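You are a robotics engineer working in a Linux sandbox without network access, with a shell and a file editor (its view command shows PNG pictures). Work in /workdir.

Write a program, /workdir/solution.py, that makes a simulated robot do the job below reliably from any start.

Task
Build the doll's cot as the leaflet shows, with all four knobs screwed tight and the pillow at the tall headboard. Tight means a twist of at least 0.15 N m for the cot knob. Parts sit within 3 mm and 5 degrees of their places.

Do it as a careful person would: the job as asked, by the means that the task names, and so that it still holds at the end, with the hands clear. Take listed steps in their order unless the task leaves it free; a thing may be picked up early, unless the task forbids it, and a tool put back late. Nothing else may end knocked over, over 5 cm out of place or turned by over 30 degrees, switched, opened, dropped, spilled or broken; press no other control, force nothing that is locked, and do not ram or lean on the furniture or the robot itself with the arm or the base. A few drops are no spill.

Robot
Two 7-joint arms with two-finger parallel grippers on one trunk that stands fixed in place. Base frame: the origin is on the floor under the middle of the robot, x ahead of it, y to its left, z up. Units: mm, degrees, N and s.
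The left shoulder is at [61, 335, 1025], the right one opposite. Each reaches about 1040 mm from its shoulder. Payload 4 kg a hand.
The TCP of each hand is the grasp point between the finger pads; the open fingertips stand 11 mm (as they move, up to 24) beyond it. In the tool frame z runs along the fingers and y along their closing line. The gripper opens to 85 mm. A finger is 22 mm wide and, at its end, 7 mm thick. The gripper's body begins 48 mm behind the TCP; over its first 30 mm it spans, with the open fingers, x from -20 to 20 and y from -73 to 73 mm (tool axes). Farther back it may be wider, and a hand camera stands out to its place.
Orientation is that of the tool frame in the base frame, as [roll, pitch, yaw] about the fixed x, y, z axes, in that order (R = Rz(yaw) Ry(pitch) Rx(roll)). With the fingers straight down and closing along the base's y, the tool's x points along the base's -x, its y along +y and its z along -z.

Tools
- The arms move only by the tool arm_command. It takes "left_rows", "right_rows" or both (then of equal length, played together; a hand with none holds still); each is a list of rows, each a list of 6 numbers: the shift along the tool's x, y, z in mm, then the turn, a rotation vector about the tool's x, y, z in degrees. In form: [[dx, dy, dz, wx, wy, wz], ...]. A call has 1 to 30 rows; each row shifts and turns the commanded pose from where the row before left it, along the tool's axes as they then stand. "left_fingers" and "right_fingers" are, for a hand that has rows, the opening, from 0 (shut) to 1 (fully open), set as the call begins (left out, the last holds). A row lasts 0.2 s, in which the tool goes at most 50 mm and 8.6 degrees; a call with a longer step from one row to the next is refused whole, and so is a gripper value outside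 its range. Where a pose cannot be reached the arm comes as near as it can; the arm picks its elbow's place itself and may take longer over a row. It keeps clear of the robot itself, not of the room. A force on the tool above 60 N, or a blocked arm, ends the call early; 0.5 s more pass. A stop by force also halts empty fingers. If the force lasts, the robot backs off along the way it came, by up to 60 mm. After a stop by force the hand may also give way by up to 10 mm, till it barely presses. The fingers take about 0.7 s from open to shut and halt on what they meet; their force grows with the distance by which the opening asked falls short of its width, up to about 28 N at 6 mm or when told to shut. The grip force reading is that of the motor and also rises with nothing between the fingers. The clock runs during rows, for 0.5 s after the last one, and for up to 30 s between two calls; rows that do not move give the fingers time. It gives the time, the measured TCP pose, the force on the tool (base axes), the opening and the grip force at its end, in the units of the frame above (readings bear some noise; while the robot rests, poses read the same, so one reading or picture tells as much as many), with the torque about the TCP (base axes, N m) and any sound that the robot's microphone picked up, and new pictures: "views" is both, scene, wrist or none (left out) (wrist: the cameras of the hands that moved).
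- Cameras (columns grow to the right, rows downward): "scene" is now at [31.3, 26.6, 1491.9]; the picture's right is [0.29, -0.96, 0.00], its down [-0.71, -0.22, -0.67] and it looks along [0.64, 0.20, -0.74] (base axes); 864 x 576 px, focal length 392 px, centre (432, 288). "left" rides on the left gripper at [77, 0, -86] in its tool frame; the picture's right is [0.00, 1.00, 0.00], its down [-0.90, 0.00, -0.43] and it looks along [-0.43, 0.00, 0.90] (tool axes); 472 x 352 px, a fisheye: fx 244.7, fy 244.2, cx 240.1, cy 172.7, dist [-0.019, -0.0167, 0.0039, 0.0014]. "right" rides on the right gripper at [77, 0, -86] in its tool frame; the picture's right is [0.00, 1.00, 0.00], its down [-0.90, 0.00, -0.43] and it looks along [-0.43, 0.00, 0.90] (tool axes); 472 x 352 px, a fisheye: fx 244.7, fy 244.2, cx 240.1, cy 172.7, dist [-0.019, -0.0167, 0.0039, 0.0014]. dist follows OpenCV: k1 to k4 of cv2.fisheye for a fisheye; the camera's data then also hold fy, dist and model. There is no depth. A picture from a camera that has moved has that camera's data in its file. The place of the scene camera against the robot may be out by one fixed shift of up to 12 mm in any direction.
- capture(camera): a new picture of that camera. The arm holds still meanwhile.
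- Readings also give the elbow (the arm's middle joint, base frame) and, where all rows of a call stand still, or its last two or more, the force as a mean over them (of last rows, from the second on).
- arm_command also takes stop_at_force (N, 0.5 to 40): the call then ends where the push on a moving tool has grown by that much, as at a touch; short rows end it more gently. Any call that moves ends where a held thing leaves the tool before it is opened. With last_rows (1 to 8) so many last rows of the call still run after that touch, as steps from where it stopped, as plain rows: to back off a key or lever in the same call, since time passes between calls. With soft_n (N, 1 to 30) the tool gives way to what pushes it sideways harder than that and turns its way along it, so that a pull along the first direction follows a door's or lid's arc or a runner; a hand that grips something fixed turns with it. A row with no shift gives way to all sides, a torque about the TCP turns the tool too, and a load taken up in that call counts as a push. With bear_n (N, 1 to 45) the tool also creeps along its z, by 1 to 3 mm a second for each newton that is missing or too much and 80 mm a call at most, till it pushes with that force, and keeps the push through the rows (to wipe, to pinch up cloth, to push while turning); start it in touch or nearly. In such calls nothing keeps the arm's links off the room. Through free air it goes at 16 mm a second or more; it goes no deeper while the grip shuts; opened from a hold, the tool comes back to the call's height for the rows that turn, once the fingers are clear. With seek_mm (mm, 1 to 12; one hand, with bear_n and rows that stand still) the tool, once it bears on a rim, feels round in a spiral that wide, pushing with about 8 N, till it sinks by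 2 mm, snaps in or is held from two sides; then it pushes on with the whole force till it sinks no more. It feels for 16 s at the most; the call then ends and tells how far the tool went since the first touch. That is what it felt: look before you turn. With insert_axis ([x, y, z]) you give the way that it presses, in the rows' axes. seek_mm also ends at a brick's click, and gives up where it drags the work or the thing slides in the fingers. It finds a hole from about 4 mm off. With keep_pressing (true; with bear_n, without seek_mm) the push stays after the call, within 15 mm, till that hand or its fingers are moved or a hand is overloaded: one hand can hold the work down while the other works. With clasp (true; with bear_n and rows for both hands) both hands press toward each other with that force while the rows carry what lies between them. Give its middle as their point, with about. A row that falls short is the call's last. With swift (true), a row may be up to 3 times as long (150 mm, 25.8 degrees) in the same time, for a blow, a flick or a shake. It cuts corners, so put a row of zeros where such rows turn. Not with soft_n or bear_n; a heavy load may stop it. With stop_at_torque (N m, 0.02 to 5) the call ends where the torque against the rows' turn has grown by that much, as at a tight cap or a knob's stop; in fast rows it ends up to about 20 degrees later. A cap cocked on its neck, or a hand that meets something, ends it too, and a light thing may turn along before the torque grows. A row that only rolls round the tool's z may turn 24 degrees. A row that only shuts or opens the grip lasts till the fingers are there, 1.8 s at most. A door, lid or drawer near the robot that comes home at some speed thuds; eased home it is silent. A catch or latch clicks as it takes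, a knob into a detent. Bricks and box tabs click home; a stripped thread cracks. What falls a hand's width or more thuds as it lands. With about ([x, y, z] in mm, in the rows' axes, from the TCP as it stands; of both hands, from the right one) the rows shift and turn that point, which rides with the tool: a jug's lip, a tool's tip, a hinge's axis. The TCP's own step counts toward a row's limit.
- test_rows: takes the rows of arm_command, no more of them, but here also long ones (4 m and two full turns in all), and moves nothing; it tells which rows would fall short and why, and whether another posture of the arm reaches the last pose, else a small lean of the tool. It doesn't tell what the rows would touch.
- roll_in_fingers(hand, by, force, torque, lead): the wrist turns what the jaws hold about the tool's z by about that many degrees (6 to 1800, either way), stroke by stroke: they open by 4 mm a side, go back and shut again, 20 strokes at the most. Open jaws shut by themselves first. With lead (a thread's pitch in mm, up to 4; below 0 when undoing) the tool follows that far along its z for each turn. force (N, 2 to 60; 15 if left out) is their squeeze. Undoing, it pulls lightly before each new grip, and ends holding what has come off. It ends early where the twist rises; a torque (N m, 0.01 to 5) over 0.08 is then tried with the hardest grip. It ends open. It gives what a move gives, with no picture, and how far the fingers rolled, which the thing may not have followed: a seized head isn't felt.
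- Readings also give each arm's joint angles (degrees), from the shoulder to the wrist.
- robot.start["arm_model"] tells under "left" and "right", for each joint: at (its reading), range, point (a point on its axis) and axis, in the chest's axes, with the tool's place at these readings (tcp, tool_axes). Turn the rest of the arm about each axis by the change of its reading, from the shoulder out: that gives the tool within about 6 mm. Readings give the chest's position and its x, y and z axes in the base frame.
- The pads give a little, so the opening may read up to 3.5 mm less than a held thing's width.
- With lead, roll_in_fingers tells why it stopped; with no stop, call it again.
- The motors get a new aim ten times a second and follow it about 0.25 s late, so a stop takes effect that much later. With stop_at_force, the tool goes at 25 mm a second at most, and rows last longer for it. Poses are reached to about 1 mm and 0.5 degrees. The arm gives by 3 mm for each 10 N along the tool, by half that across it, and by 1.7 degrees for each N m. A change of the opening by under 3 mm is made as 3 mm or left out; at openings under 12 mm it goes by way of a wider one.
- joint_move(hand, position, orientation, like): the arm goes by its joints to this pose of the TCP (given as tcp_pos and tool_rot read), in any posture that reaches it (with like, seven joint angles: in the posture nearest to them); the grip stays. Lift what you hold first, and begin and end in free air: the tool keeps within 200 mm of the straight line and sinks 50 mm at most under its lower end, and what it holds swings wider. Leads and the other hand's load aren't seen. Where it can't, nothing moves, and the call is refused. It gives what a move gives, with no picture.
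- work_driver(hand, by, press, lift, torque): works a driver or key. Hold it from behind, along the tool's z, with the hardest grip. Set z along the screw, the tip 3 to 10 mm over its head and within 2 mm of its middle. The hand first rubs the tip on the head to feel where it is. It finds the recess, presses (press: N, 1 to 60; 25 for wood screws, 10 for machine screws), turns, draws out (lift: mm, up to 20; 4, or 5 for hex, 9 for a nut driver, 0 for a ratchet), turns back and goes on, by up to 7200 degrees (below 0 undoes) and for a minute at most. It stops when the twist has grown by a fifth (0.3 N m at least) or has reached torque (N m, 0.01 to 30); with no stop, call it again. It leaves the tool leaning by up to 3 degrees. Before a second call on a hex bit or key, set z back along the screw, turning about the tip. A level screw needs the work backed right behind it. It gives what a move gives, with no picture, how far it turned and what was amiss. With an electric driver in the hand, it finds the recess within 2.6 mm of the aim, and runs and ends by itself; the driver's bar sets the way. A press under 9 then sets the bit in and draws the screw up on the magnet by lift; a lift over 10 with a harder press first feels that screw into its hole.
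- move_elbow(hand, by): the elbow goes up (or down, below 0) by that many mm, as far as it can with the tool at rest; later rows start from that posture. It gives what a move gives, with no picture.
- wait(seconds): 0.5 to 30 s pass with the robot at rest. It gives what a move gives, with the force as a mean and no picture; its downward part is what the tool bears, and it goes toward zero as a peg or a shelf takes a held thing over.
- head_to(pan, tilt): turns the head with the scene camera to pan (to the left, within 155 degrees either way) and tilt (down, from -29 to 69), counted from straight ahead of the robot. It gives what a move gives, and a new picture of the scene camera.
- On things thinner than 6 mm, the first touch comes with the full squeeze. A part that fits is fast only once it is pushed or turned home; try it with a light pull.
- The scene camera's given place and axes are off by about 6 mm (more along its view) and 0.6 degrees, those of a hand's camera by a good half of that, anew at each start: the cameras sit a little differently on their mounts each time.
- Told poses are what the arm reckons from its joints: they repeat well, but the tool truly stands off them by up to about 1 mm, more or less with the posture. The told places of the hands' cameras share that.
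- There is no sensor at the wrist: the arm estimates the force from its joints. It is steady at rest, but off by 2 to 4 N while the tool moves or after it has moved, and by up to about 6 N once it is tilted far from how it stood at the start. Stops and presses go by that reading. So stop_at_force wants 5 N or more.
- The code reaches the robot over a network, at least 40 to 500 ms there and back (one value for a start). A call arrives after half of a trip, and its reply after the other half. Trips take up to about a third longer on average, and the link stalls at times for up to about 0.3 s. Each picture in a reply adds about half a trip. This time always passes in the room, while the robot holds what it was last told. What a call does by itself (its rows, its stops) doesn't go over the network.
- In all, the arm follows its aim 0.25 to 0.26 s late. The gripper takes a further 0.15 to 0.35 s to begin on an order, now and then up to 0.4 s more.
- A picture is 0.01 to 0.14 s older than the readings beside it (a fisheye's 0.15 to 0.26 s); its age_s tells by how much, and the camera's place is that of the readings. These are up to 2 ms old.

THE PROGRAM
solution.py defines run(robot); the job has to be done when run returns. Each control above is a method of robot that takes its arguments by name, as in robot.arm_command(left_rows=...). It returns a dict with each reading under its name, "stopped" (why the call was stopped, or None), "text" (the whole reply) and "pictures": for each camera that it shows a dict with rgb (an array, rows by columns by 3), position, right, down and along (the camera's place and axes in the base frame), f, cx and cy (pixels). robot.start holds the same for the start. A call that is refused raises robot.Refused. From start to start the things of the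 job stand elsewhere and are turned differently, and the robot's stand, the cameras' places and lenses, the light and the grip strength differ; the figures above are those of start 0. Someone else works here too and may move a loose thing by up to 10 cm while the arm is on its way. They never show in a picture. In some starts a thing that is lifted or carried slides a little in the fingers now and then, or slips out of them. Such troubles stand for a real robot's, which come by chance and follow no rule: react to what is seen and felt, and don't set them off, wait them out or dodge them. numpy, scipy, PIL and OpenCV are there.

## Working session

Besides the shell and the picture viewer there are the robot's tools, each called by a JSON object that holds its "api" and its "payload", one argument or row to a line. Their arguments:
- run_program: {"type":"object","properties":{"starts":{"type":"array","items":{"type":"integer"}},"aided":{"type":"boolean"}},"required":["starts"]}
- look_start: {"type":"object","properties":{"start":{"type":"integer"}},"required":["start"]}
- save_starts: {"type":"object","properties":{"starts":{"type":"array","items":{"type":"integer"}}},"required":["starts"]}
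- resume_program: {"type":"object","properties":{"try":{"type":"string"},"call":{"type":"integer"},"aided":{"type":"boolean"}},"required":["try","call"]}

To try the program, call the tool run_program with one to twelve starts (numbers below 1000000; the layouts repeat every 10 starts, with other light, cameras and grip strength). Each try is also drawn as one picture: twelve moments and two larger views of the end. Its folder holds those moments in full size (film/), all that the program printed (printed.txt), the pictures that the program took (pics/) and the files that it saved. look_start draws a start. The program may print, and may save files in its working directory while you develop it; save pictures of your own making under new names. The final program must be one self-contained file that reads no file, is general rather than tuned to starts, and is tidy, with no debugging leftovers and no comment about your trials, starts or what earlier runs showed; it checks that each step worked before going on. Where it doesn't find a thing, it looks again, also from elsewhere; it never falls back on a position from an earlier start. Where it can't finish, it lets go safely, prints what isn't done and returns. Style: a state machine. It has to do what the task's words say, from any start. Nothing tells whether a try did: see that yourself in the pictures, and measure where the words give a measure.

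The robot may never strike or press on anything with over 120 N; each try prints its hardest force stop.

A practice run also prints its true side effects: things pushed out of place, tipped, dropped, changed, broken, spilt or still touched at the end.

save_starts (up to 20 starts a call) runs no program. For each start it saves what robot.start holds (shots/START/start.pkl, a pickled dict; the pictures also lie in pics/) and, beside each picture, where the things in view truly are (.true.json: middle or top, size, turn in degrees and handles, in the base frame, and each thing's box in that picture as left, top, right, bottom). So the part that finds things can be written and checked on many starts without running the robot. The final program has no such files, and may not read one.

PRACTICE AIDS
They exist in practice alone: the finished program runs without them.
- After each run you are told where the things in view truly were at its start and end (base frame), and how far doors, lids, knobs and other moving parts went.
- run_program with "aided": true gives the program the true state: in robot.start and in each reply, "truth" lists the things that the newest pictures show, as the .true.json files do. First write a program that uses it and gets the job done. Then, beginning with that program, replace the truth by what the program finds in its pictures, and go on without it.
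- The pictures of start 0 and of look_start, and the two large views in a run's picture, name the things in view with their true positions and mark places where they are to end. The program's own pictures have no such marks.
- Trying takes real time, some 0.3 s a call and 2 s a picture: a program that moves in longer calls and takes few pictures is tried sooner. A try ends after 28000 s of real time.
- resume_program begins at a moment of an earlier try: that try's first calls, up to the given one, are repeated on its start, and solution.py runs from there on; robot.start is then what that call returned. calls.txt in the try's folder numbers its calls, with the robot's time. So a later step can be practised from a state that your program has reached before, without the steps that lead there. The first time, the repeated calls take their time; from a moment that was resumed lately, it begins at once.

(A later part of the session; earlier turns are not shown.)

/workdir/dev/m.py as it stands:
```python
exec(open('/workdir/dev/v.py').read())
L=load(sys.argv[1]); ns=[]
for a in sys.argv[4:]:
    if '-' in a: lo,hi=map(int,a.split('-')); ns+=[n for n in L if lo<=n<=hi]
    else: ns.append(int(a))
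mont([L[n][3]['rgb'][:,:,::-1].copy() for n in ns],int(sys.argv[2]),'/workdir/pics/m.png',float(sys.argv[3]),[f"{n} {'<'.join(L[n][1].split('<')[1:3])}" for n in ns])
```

```bash
cd /workdir && cat > dev/tr.sh <<'E'
#!/bin/bash
# tr.sh RUN from to : compact trace
awk -v a=$2 -v b=$3 '/^[0-9]+ /{n=$1} n>=a&&n<=b' /workdir/runs/$1*/trace.txt | sed -E 's/ arm_c / /; s/<step<dev_step//; s/<dev_step//; s/<step//; s/ r \[[^]]*\] F/ F/; s/ M \[[^]]*\]//; s/spin\((580|620),[0-9]+,798\)@[-0-9.]+\/0 ?//g; s/(left|right)_//g' | cut -c1-${4:-250}
E
chmod +x dev/tr.sh; dev/tr.sh 011 83 100 | grep -v '^ *fit'; dev/tr.sh 011 156 172; python dev/m.py 011 3 1.3 77 83 92 147 153 162 166 171
```

```text
83 189.7 l view<hover<set_board<set_footboard {'views': 'wrist'} p [731.4, 372.0, 859.8] F [2.6, 1.5, 0.3] op 7.9 22.9 j [1, 46, 11, 75, -15, 42, 16]  
     truth base(735,249,764)@-91.0/0 head(775,521,748)@-176.0/90 foot(735,372,838)@89.0/1 rail(535,740,747)@90.0/0 rail(581,741,747)@90.0/0 pill(601,-153,751)@114.0/0 knob(598,-7,754)@-113.0/0 knob(535,69,754)@-106.0/0
  ## own view [-2.59  0.   -0.05  0.    0.    0.  ] 0.5
84 190.9 l move<set_board<set_footboard  p [734.6, 371.6, 849.0] F [0.7, 1.1, 0.5] op 7.9 22.8 j [1, 48, 11, 74, -15, 42, 16]  
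85 192.1 l move<settle<set_board<set_footboard  p [735.1, 371.2, 850.1] F [-0.2, 0.2, 0.0] op 7.9 23.2 j [1, 48, 11, 74, -15, 41, 16]  
86 193.2 l move<settle<set_board<set_footboard  p [735.0, 371.5, 850.2] F [0.8, -1.4, 0.5] op 7.9 22.9 j [1, 48, 11, 74, -15, 41, 16]  
87 194.4 l move<settle<set_board<set_footboard  p [734.8, 372.1, 849.4] F [0.7, -1.8, 1.5] op 7.9 23.0 j [1, 48, 11, 74, -15, 41, 16]  
88 195.5 l move<settle<set_board<set_footboard  p [734.8, 372.1, 849.3] F [0.8, -1.8, 1.6] op 7.9 22.8 j [1, 48, 11, 74, -15, 41, 16]  
89 198.7 l slide<feel<set_board<set_footboard {'stop_at_force': 8} p [735.1, 371.7, 841.5] F [1.1, 0.4, 1.0] op 7.9 22.6 j [1, 48, 11, 75, -15, 40, 16] stopped in row 12 (left hand): the force on the tool changed by as much as was asked; the commande
  ## push True [ 0.24 -0.1   5.94] [1.1, 0.4, 1.0]
90 200.6 l slide<feel<set_board<set_footboard {'stop_at_force': 8} p [734.9, 371.7, 841.4] F [1.7, 0.4, 0.6] op 7.9 23.0 j [1, 48, 11, 75, -15, 40, 16] stopped in row 6 (left hand): the force on the tool changed by as much as was asked; the commanded
  ## push True [ 0.04 -0.1   5.84] [1.7, 0.4, 0.6]
91 202.5 l slide<feel<set_board<set_footboard {'stop_at_force': 8} p [734.6, 371.9, 841.4] F [1.3, 0.4, 0.8] op 7.9 22.7 j [1, 48, 10, 75, -15, 39, 16] stopped in row 6 (left hand): the force on the tool changed by as much as was asked; the commanded
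  ## push True [-0.26  0.1   5.84] [1.3, 0.4, 0.8]
92 203.4 l view<set_board<set_footboard {'views': 'wrist'} p [735.1, 371.5, 841.9] F [2.0, 0.5, 0.2] op 7.9 22.7 j [1, 48, 11, 74, -15, 40, 15]  
     truth base(737,250,764)@-91.0/0 head(775,521,748)@-176.0/90 foot(739,372,820)@89.0/0 rail(535,740,747)@90.0/0 rail(581,741,747)@90.0/0 pill(601,-153,751)@114.0/0 knob(598,-7,754)@-113.0/0 knob(535,69,754)@-106.0/0
  ## after [ 3.21 -7.05  0.14  0.    0.    0.  ] 0.56 [ 3.24 -0.72  0.17  0.19  0.28 -0.18]
93 204.9 l grip<set_board<set_footboard {'fingers': 0.35294117647058826} p [734.9, 372.7, 840.6] F [2.1, 0.6, 1.2] op 30.0 0.0 j [1, 48, 11, 75, -15, 40, 16]  
94 206.1 l move<set_board<set_footboard  p [716.5, 371.8, 897.8] F [1.6, 0.6, 1.0] op 30.0 0.0 j [2, 42, 12, 76, -14, 45, 14]  
  ## == press_footboard
95 207.0 l move<travel<hover<press_board<press_footboard  p [716.8, 372.8, 935.9] F [2.2, 0.3, 1.6] op 30.0 0.0 j [2, 40, 12, 72, -13, 50, 14]  
96 210.5 l move<travel<hover<press_board<press_footboard {'fingers': 0.0} p [734.8, 370.9, 906.9] F [0.3, 0.8, 0.1] op 0.0 17.9 j [7, 56, 31, 47, -26, 78, -74]  
97 211.6 l view<hover<press_board<press_footboard {'views': 'wrist'} p [734.8, 371.2, 907.2] F [0.4, 0.9, 0.4] op 0.0 17.3 j [7, 56, 31, 47, -26, 78, -74]  
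     truth base(737,250,764)@-91.0/0 head(775,521,748)@-176.0/90 foot(739,372,820)@89.0/0 rail(535,740,747)@90.0/0 rail(581,741,747)@90.0/0 pill(601,-153,751)@114.0/0 knob(598,-7,754)@-113.0/0 knob(535,69,754)@-106.0/0
98 212.7 l move<press_board<press_footboard  p [736.5, 373.0, 896.2] F [1.9, 1.6, 1.9] op 0.0 18.4 j [7, 56, 31, 48, -27, 76, -73]  
99 215.3 l slide<feel<press_board<press_footboard {'stop_at_force': 8} p [736.8, 372.8, 880.7] F [2.2, 0.9, 1.2] op 0.0 17.8 j [7, 57, 30, 49, -27, 74, -72] stopped in row 9 (left hand): the force on the tool changed by as much as was asked; the comm
  ## touch [ 0.36  0.45 -1.33] [2.2, 0.9, 1.2]
100 219.0 l slide<feel<press_board<press_footboard {'stop_at_force': 28} p [736.8, 372.9, 880.6] F [1.4, 0.9, 4.2] op 0.0 18.2 j [7, 57, 30, 50, -27, 74, -72] stopped in row 12 (left hand): the force on the tool changed by as much as was asked; the c
  ## press [ 0.36  0.55 -1.43] [1.4, 0.9, 4.2]
156 322.7 r move<settle<set_board<set_headboard  p [622.8, 142.7, 892.2] F [-5.8, -0.7, 4.7] op 7.9 23.4 j [51, 58, 19, 45, -4, 65, -40]  
157 324.1 r move<settle<set_board<set_headboard  p [622.7, 142.8, 892.1] F [-6.0, -0.1, 5.4] op 7.9 22.4 j [51, 58, 19, 45, -4, 65, -40]  
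158 325.2 r move<settle<set_board<set_headboard  p [622.7, 142.9, 891.8] F [-6.5, -0.4, 6.5] op 7.9 22.7 j [51, 58, 19, 45, -4, 65, -40]  
159 327.2 r slide<feel<set_board<set_headboard {'stop_at_force': 8} p [623.3, 141.2, 881.0] F [-1.6, 0.4, 1.4] op 7.9 22.6 j [51, 58, 18, 46, -4, 63, -40] stopped in row 6 (right hand): the force on the tool changed by as much as was asked; the comma
  ## push True [ 0.61 -1.09  4.13] [-1.6, 0.4, 1.4]
160 329.1 r slide<feel<set_board<set_headboard {'stop_at_force': 8} p [623.3, 141.3, 881.0] F [-1.8, 1.0, 1.6] op 7.9 22.8 j [51, 58, 18, 46, -4, 63, -40] stopped in row 5 (right hand): the force on the tool changed by as much as was asked; the comma
  ## push True [ 0.61 -0.99  4.13] [-1.8, 1.0, 1.6]
161 331.1 r slide<feel<set_board<set_headboard {'stop_at_force': 8} p [623.3, 141.1, 881.0] F [-1.6, 1.3, 1.1] op 7.9 23.2 j [51, 58, 18, 46, -4, 63, -40] stopped in row 5 (right hand): the force on the tool changed by as much as was asked; the comma
  ## push True [ 0.61 -1.19  4.13] [-1.6, 1.3, 1.1]
162 332.1 r view<set_board<set_headboard {'views': 'wrist'} p [623.3, 141.2, 880.9] F [-1.7, 1.3, 0.9] op 7.9 22.9 j [51, 58, 18, 46, -4, 63, -40]  
     truth base(622,264,764)@-88.0/0 head(627,141,829)@-88.0/0 foot(617,386,820)@92.0/0 rail(535,740,747)@90.0/0 rail(581,741,747)@90.0/0 pill(601,-153,751)@114.0/0 knob(598,-7,754)@-113.0/0 knob(535,69,754)@-106.0/0
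     fit headboard s=0.69 at [-30.14   0.05 108.28] yaw 180.00 d [-2.02 -7.93 -0.25  0.    0.    0.  ]
  ## after [-2.02 -7.93 -0.25  0.    0.    0.  ] 0.6938775510204082 [-2.56 -3.9  -1.15 -0.1   0.21  0.02]
163 333.8 r grip<set_board<set_headboard {'fingers': 0.35294117647058826} p [624.6, 140.7, 880.8] F [-1.1, -0.1, 0.2] op 30.5 0.1 j [51, 58, 19, 46, -4, 64, -40]  
164 335.1 r move<set_board<set_headboard  p [605.3, 140.6, 937.8] F [-0.9, -0.5, -1.3] op 30.5 0.1 j [53, 54, 19, 45, -3, 69, -40]  
  ## == press_headboard
165 336.0 r move<travel<hover<press_board<press_headboard  p [605.3, 140.6, 937.5] F [-0.9, -0.6, -1.2] op 30.5 0.0 j [53, 54, 19, 45, -3, 69, -40]  
166 339.3 r move<travel<hover<press_board<press_headboard {'fingers': 0.0} p [617.7, 142.0, 948.2] F [-1.6, 0.8, 1.0] op 0.0 17.1 j [46, 53, 2, 44, 13, 69, 43]  
167 340.2 r view<hover<press_board<press_headboard {'views': 'wrist'} p [617.7, 142.0, 947.8] F [-1.6, 0.7, 1.0] op 0.0 17.1 j [46, 53, 2, 44, 13, 69, 43]  
     truth base(622,264,764)@-88.0/0 head(627,142,828)@-88.0/0 foot(617,386,820)@92.0/0 rail(535,740,747)@90.0/0 rail(581,741,747)@90.0/0 pill(601,-153,751)@114.0/0 knob(598,-7,754)@-113.0/0 knob(535,69,754)@-106.0/0
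     fit base s=0.63 at [622.35 264.53 772.51] yaw 92.21 d [-0.01 -0.54  0.    0.    0.    0.38]
168 341.4 r move<press_board<press_headboard  p [618.7, 141.9, 937.7] F [-2.4, 0.2, 1.6] op 0.0 16.9 j [47, 54, 2, 44, 13, 68, 43]  
169 344.2 r slide<feel<press_board<press_headboard {'stop_at_force': 8} p [619.0, 142.8, 921.2] F [-2.3, 0.1, 1.9] op 0.0 17.1 j [47, 55, 2, 46, 13, 66, 42] stopped in row 9 (right hand): the force on the tool changed by as much as was asked; the com
  ## touch [-0.01  0.49 -1.79] [-2.3, 0.1, 1.9]
170 347.5 r slide<feel<press_board<press_headboard {'stop_at_force': 28} p [618.7, 145.3, 921.0] F [-6.7, -2.2, 22.4] op 0.0 17.4 j [47, 54, 2, 47, 14, 64, 42]  
  ## press [-0.31  2.99 -1.99] [-6.7, -2.2, 22.4]
171 348.6 r view<press_board<press_headboard {'views': 'wrist'} p [618.7, 145.4, 921.1] F [-6.9, -2.1, 22.8] op 0.0 17.3 j [47, 54, 2, 47, 14, 64, 42]  
     truth base(622,264,764)@-88.0/0 head(627,143,829)@-88.0/1 foot(617,386,820)@92.0/0 rail(535,740,747)@90.0/0 rail(581,741,747)@90.0/0 pill(601,-153,751)@114.0/0 knob(598,-7,754)@-113.0/0 knob(535,69,754)@-106.0/0
172 350.4 r move<press_board<press_headboard  p [620.0, 139.2, 939.8] F [-0.7, -0.7, 0.9] op 0.0 17.6 j [46, 55, 1, 42, 13, 70, 44]  Traceback (most recent call last):
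  File "/workdir/dev/m.py", line 6, in <module>
    mont([L[n][3]['rgb'][:,:,::-1].copy() for n in ns],int(sys.argv[2]),'/workdir/pics/m.png',float(sys.argv[3]),[f"{n} {'<'.join(L[n][1].split('<')[1:3])}" for n in ns])
          ~^^^
KeyError: 166
```

View /workdir/pics/m.png

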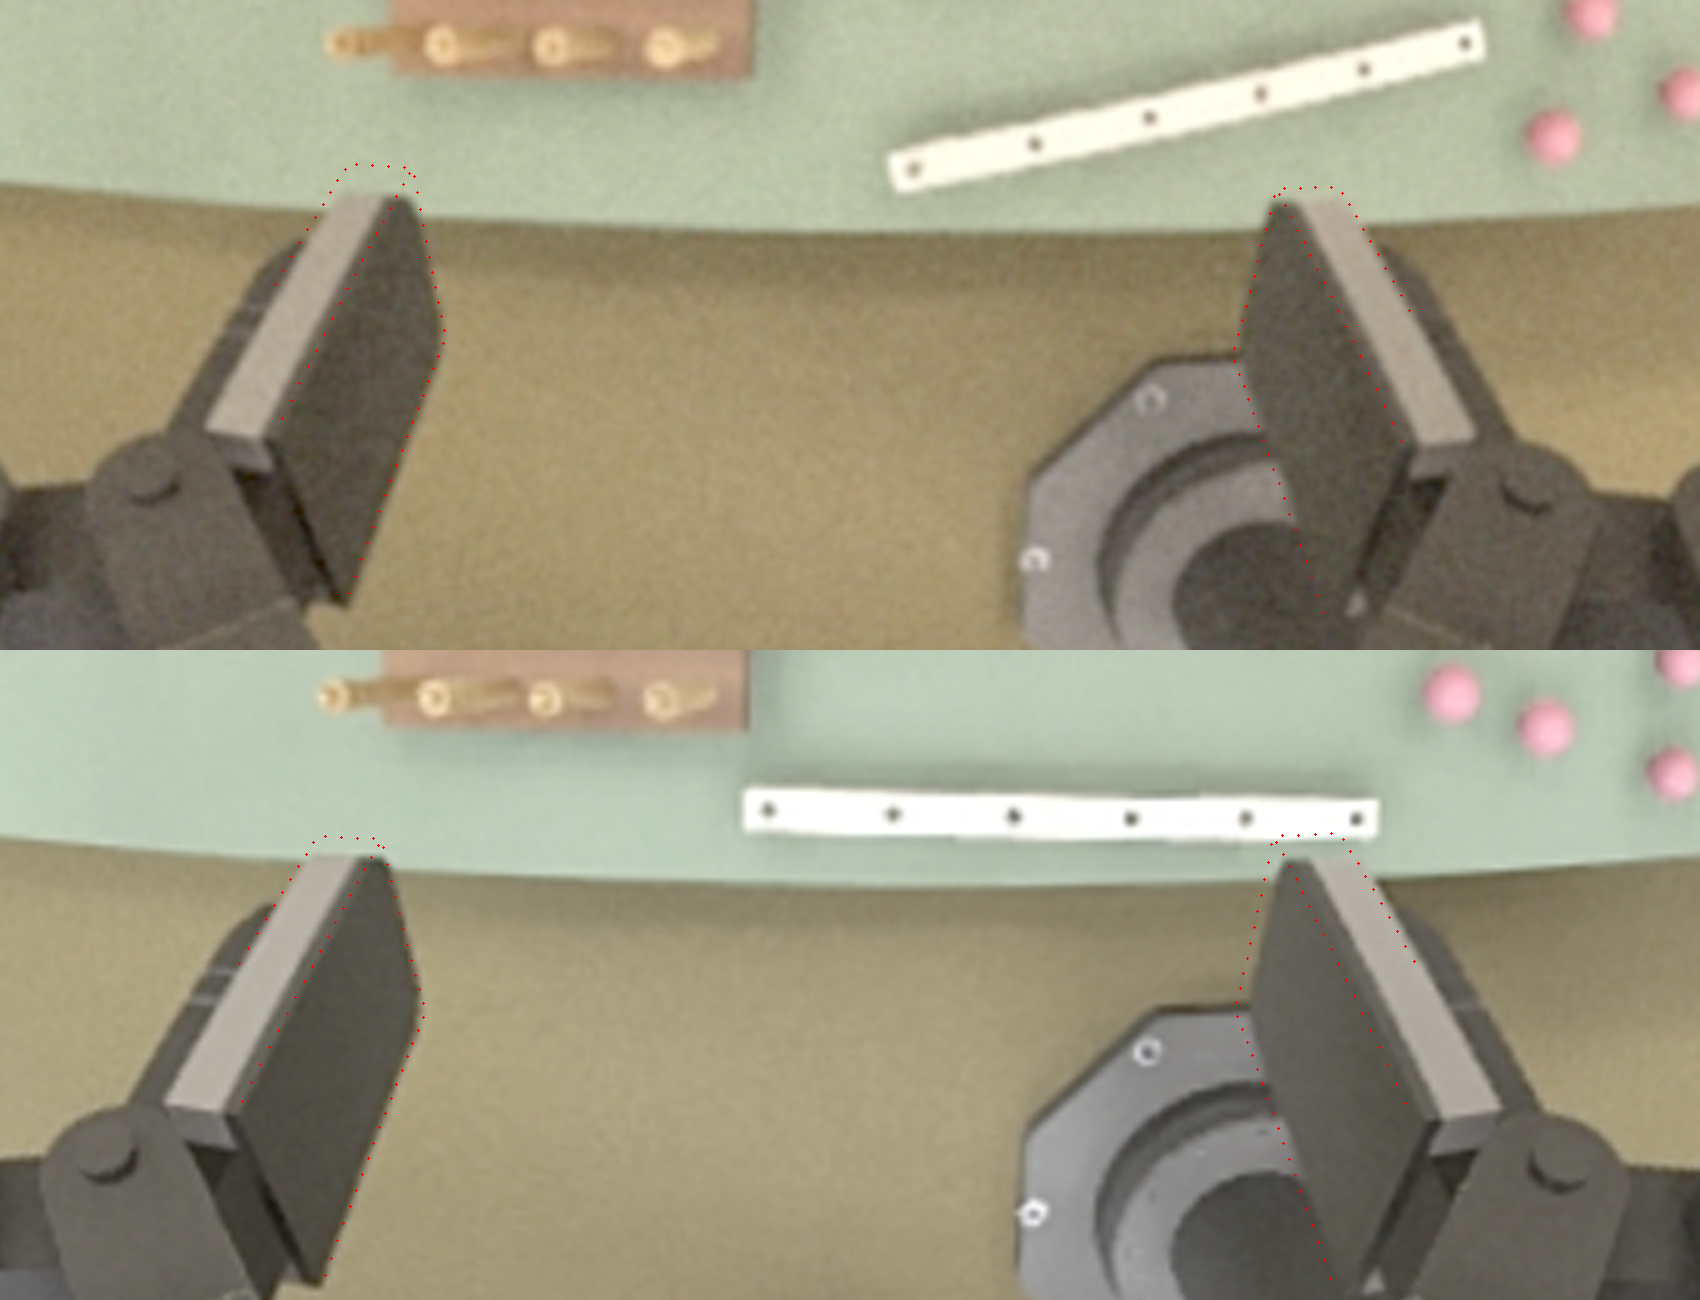

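```bash
cd /workdir && ls && wc -l src/*.py dev/*.py && cat build.sh
```

```text
__pycache__
build.sh
dev
pics
runs
shots
solution.py
src
start0
  108 src/00_geometry.py
  132 src/10_parts.py
  196 src/20_vision.py
  157 src/30_arm.py
  186 src/40_job.py
  307 src/50_states.py
   44 dev/base0.py
   56 dev/cam.py
   17 dev/e1.py
  112 dev/lib.py
    6 dev/m.py
   16 dev/mont.py
   49 dev/t1.py
   36 dev/t10.py
    9 dev/t11.py
   22 dev/t12.py
    7 dev/t13.py
   12 dev/t2.py
   12 dev/t3.py
    9 dev/t4.py
   31 dev/t5.py
   23 dev/t6.py
   18 dev/t7.py
   33 dev/t8.py
   11 dev/t9.py
   72 dev/tail.py
   41 dev/v.py
 1722 total
#!/bin/bash
# build.sh [experiment-file]: dev build with logging
cd /workdir
cat src/*.py dev/tail.py > solution.py
if [ -n "$1" ]; then cat "$1" >> solution.py; else printf 'def dev_run(job):\n    job.run()\n' >> solution.py; fi
python -m py_compile solution.py && echo built
```

```bash
cd /workdir && cat src/00_geometry.py src/10_parts.py
```

```text
"""Builds the doll's spindle cot: boards, spindles, rails, knobs and pillow, in the leaflet's order.

Units are mm, degrees, N and N m. Poses are 4 x 4 matrices in the robot's base frame.
"""
from collections import Counter
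from copy import copy
from functools import cached_property

import cv2
import numpy as np
from scipy.spatial.transform import Rotation


class Trouble(Exception):
    """A step has not worked; the state machine lets go, looks again and repeats it."""


# ---------------------------------------------------------------- poses

UP = np.array([0.0, 0.0, 1.0])


def norm(v):
    return np.linalg.norm(v, axis=-1)


def unit(v):
    v = np.asarray(v, float)
    return v / (norm(v)[..., None] + 1e-12)


def sin(a):
    return np.sin(np.radians(a))


def cos(a):
    return np.cos(np.radians(a))


def wrap(a, period=360.0):
    return (a + period / 2) % period - period / 2


def heading(v):
    return np.degrees(np.arctan2(v[1], v[0]))


def angle(a, b):
    return np.degrees(np.arctan2(norm(np.cross(a, b)), np.dot(a, b)))


def frame(p=(0, 0, 0), R=np.eye(3)):
    T = np.eye(4)
    T[:3, :3], T[:3, 3] = R, p
    return T


def shift(x=0.0, y=0.0, z=0.0):
    return frame((x, y, z))


def turn(x=0.0, y=0.0, z=0.0):
    return frame(R=Rotation.from_rotvec([x, y, z], degrees=True).as_matrix())


def twist(v):
    return shift(*v[:3]) @ turn(*v[3:])


def untwist(T):
    return np.r_[T[:3, 3], Rotation.from_matrix(T[:3, :3]).as_rotvec(degrees=True)]


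def inv(T):
    return frame(-T[:3, :3].T @ T[:3, 3], T[:3, :3].T)


def at(T):
    return T[:3, 3].copy()


def yaw_of(T):
    return heading(T[:3, 0])


def place(T, points):
    return np.asarray(points, float) @ T[:3, :3].T + T[:3, 3]


def flat(x, y, z, yaw=0.0):
    return shift(x, y, z) @ turn(z=yaw)


def down(p, yaw=0.0):
    """The tool upright at p, with its camera's side toward yaw."""
    return flat(*p, yaw) @ turn(x=180)


def aimed(p, z, x):
    z = unit(z)
    y = unit(np.cross(z, x))
    return frame(p, np.c_[np.cross(y, z), y, z])


def apart(A, B):
    """How far two poses or points lie apart, seen from above."""
    a, b = (at(T) if np.ndim(T) == 2 else np.asarray(T) for T in (A, B))
    return norm(a[:2] - b[:2])


# ---------------------------------------------------------------- the kit's parts

POST_X, ROW_Y = 122.0, 66.0            # the base's corner holes, from its middle
SPINDLE_X = (-72.0, -24.0, 24.0, 72.0)
PLATE_TOP = 31.5                       # over the table
MATTRESS_TOP = 16.5                    # this and the next three: over the plate
POST_TOP = 85.0
STUD_TOP = 109.0
RAIL_TOP = 100.0
DOWEL = 11.0
SPINDLE, PIN = 103.0, 9.0
BALL, BALL_UP = 12.0, 15.0             # a knob's radius, and its middle over its foot
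PILLOW_X = -82.0
ALONG_ROW = (-POST_X,) + SPINDLE_X + (POST_X,)


def along(a, b, pitch):
    a, b = np.asarray(a, float), np.asarray(b, float)
    n = max(1, round(norm(b - a) / pitch))
    return a + (np.arange(n)[:, None] + 0.5) / n * (b - a)


def edge(a, b, face, other, pitch):
    """Rows of a point on the edge, its direction and the normals of the two faces that meet there."""
    return [[*p, *unit(np.subtract(b, a)), *face, *other] for p in along(a, b, pitch)]


def wall(line, low, high, pitch=6.0):
    """The upper and lower edges of a wall along a line that runs anticlockwise."""
    rows = []
    for a, b in zip(line, line[1:]):
        out = unit([b[1] - a[1], a[0] - b[0], 0])
        rows += edge([*a, low], [*b, low], out, -UP, pitch) + edge([*a, high], [*b, high], out, UP, pitch)
    return rows


def oblong(x, y, cx=0.0, cy=0.0):
    return np.array([[-x, -y], [x, -y], [x, y], [-x, y], [-x, -y]]) + [cx, cy]


class Part:
    """A kind of part: its colour, its plan, its edges and holes, and how high its frame lies over the table."""

    def __init__(self, name, colour, plan, height, edges=(), holes=(), period=180):
        self.name, self.colour, self.plan, self.height, self.period = name, colour, plan, height, period
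        self.edges = np.array(edges, float).reshape(-1, 12)
        self.holes = np.array(holes, float).reshape(-1, 3)

    def outline(self, eye):
        """Points of the outline as seen from eye, with its direction and its outward normal there."""
        p, way, face, other = np.split(self.edges, 4, axis=1)
        sight = unit(eye - p)
        rim = ((face * sight).sum(1) > 0) != ((other * sight).sum(1) > 0)
        out = unit(np.cross(way, sight))
        out *= np.sign((out * (face + other)).sum(1))[:, None]
        return p[rim], way[rim], out[rim]


class Ball(Part):
    def outline(self, eye):
        F = aimed((0, 0, 0), eye, (1, 0.3, 0.2))
        a = np.arange(0, 360, 15.0)
        out, way = place(F, np.c_[cos(a), sin(a), 0 * a]), place(F, np.c_[-sin(a), cos(a), 0 * a])
        return out * BALL / np.sqrt(1 - (BALL / norm(eye)) ** 2), way / 2, out


class Board(Part):
    """Its frame: x across, y up the posts from their feet, z out of the face that is to look inward."""

    def __init__(self, name, end, shoulder, spring, top):
        a = np.arange(0, 181, 12.0)
        crown = np.r_[[[50, shoulder]], np.c_[50 * cos(a), spring + (top - spring) * sin(a)], [[-50, shoulder]]]
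        crown = crown[np.r_[True, norm(np.diff(crown, axis=0)) > 0.1]]
        edges = wall(crown, -4, 4) + wall([[-56, 12], [56, 12]], -4, 4)
        plan = [np.r_[crown, [[-58, shoulder], [-58, 12], [58, 12], [58, shoulder]]]]
        for x in (-ROW_Y, ROW_Y):
            plan.append(oblong(8, POST_TOP / 2, x, POST_TOP / 2))
            post = wall(plan[-1], -8, 8, 4.0)
            for side in (-1, 1):
                corner = [x + 8 * side, POST_TOP]
                post += edge([*corner, -8], [*corner, 8], [side, 0, 0], [0, 1, 0], 4.0)
            hidden = [abs(e[0]) < 59 and 10 < e[1] < shoulder + 2 or abs(e[0] - x) < 4 for e in post]
            edges += [e for e, h in zip(post, hidden) if not h]
        super().__init__(name, "white", plan, 8.0, edges, period=360)
        self.end, self.top = end, top
        self.seat = aimed((end * POST_X, 0, 0), (-end, 0, 0), (0, -end, 0))


# The base's frame lies on its plate, with x toward the footboard.
BASE = Part("base", "white", [oblong(134, 78)], PLATE_TOP, wall(oblong(134, 78), -14, 0, 8.0),
            [(x, y, 0) for y in (-ROW_Y, ROW_Y) for x in ALONG_ROW])
RAIL = Part("rail", "white", [oblong(131, 8)], 7.5, wall(oblong(131, 8), -7.5, 7.5),
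            [(x, 0, 7.5) for x in ALONG_ROW])
FOOTBOARD = Board("footboard", 1, 63.0, 63.0, 85.5)
HEADBOARD = Board("headboard", -1, 80.0, 103.0, 126.0)
RACK = Part("rack", "brown", [oblong(78, 36)], 16.0, wall(oblong(78, 36), -16, 0))
RACK_HOLES = [(x, y, 0) for x in (-60, -20, 20, 60) for y in (-20, 20)]
PILLOW = Part("pillow", "yellow", [oblong(43, 22)], 11.0,
              [e for e in wall(oblong(42, 21), -6, 6, 4.0) if abs(e[0]) < 33 or abs(e[1]) < 12])
KNOB = Ball("knob", "pink", [BALL * np.c_[cos(np.arange(0, 360, 20)), sin(np.arange(0, 360, 20))]], BALL_UP, period=1)


class Pads(Part):
    """The two edges of each wide open pad that stand out darkest, in the tool's frame."""

    def outline(self, eye):
        rows = []
        for y in (-42.55, 42.55):
            rows += edge([-10.6, y, -14], [-10.6, y, 8], [-1, 0, 0], [0, 0, 0], 2.0)
            rows += edge([-8, y, 10.6], [7, y, 10.6], [0, 0, 1], [0, 0, 0], 2.0)
        p, way, face, _ = np.split(np.array(rows), 4, axis=1)
        out = unit(np.cross(way, eye - p))
        return p, way / 2, out * np.sign((out * face).sum(1))[:, None]


PADS = Pads("pads", "black", [], 0.0)


class Collar(Part):
    """The lower collar of an upright spindle; its frame lies in the collar's under side."""

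    def outline(self, eye):
        a = heading(eye) + np.arange(-75, 76, 12.5)
        radial, way = np.c_[cos(a), sin(a), 0 * a], np.c_[-sin(a), cos(a), 0 * a]
        p = 5.8 * radial + 0.3 * UP
        out = unit(np.cross(way, eye - p))
        return p, way / 4, out * np.sign((out * radial).sum(1))[:, None]


COLLAR = Collar("spindle", "wood", [], 0.0)
```

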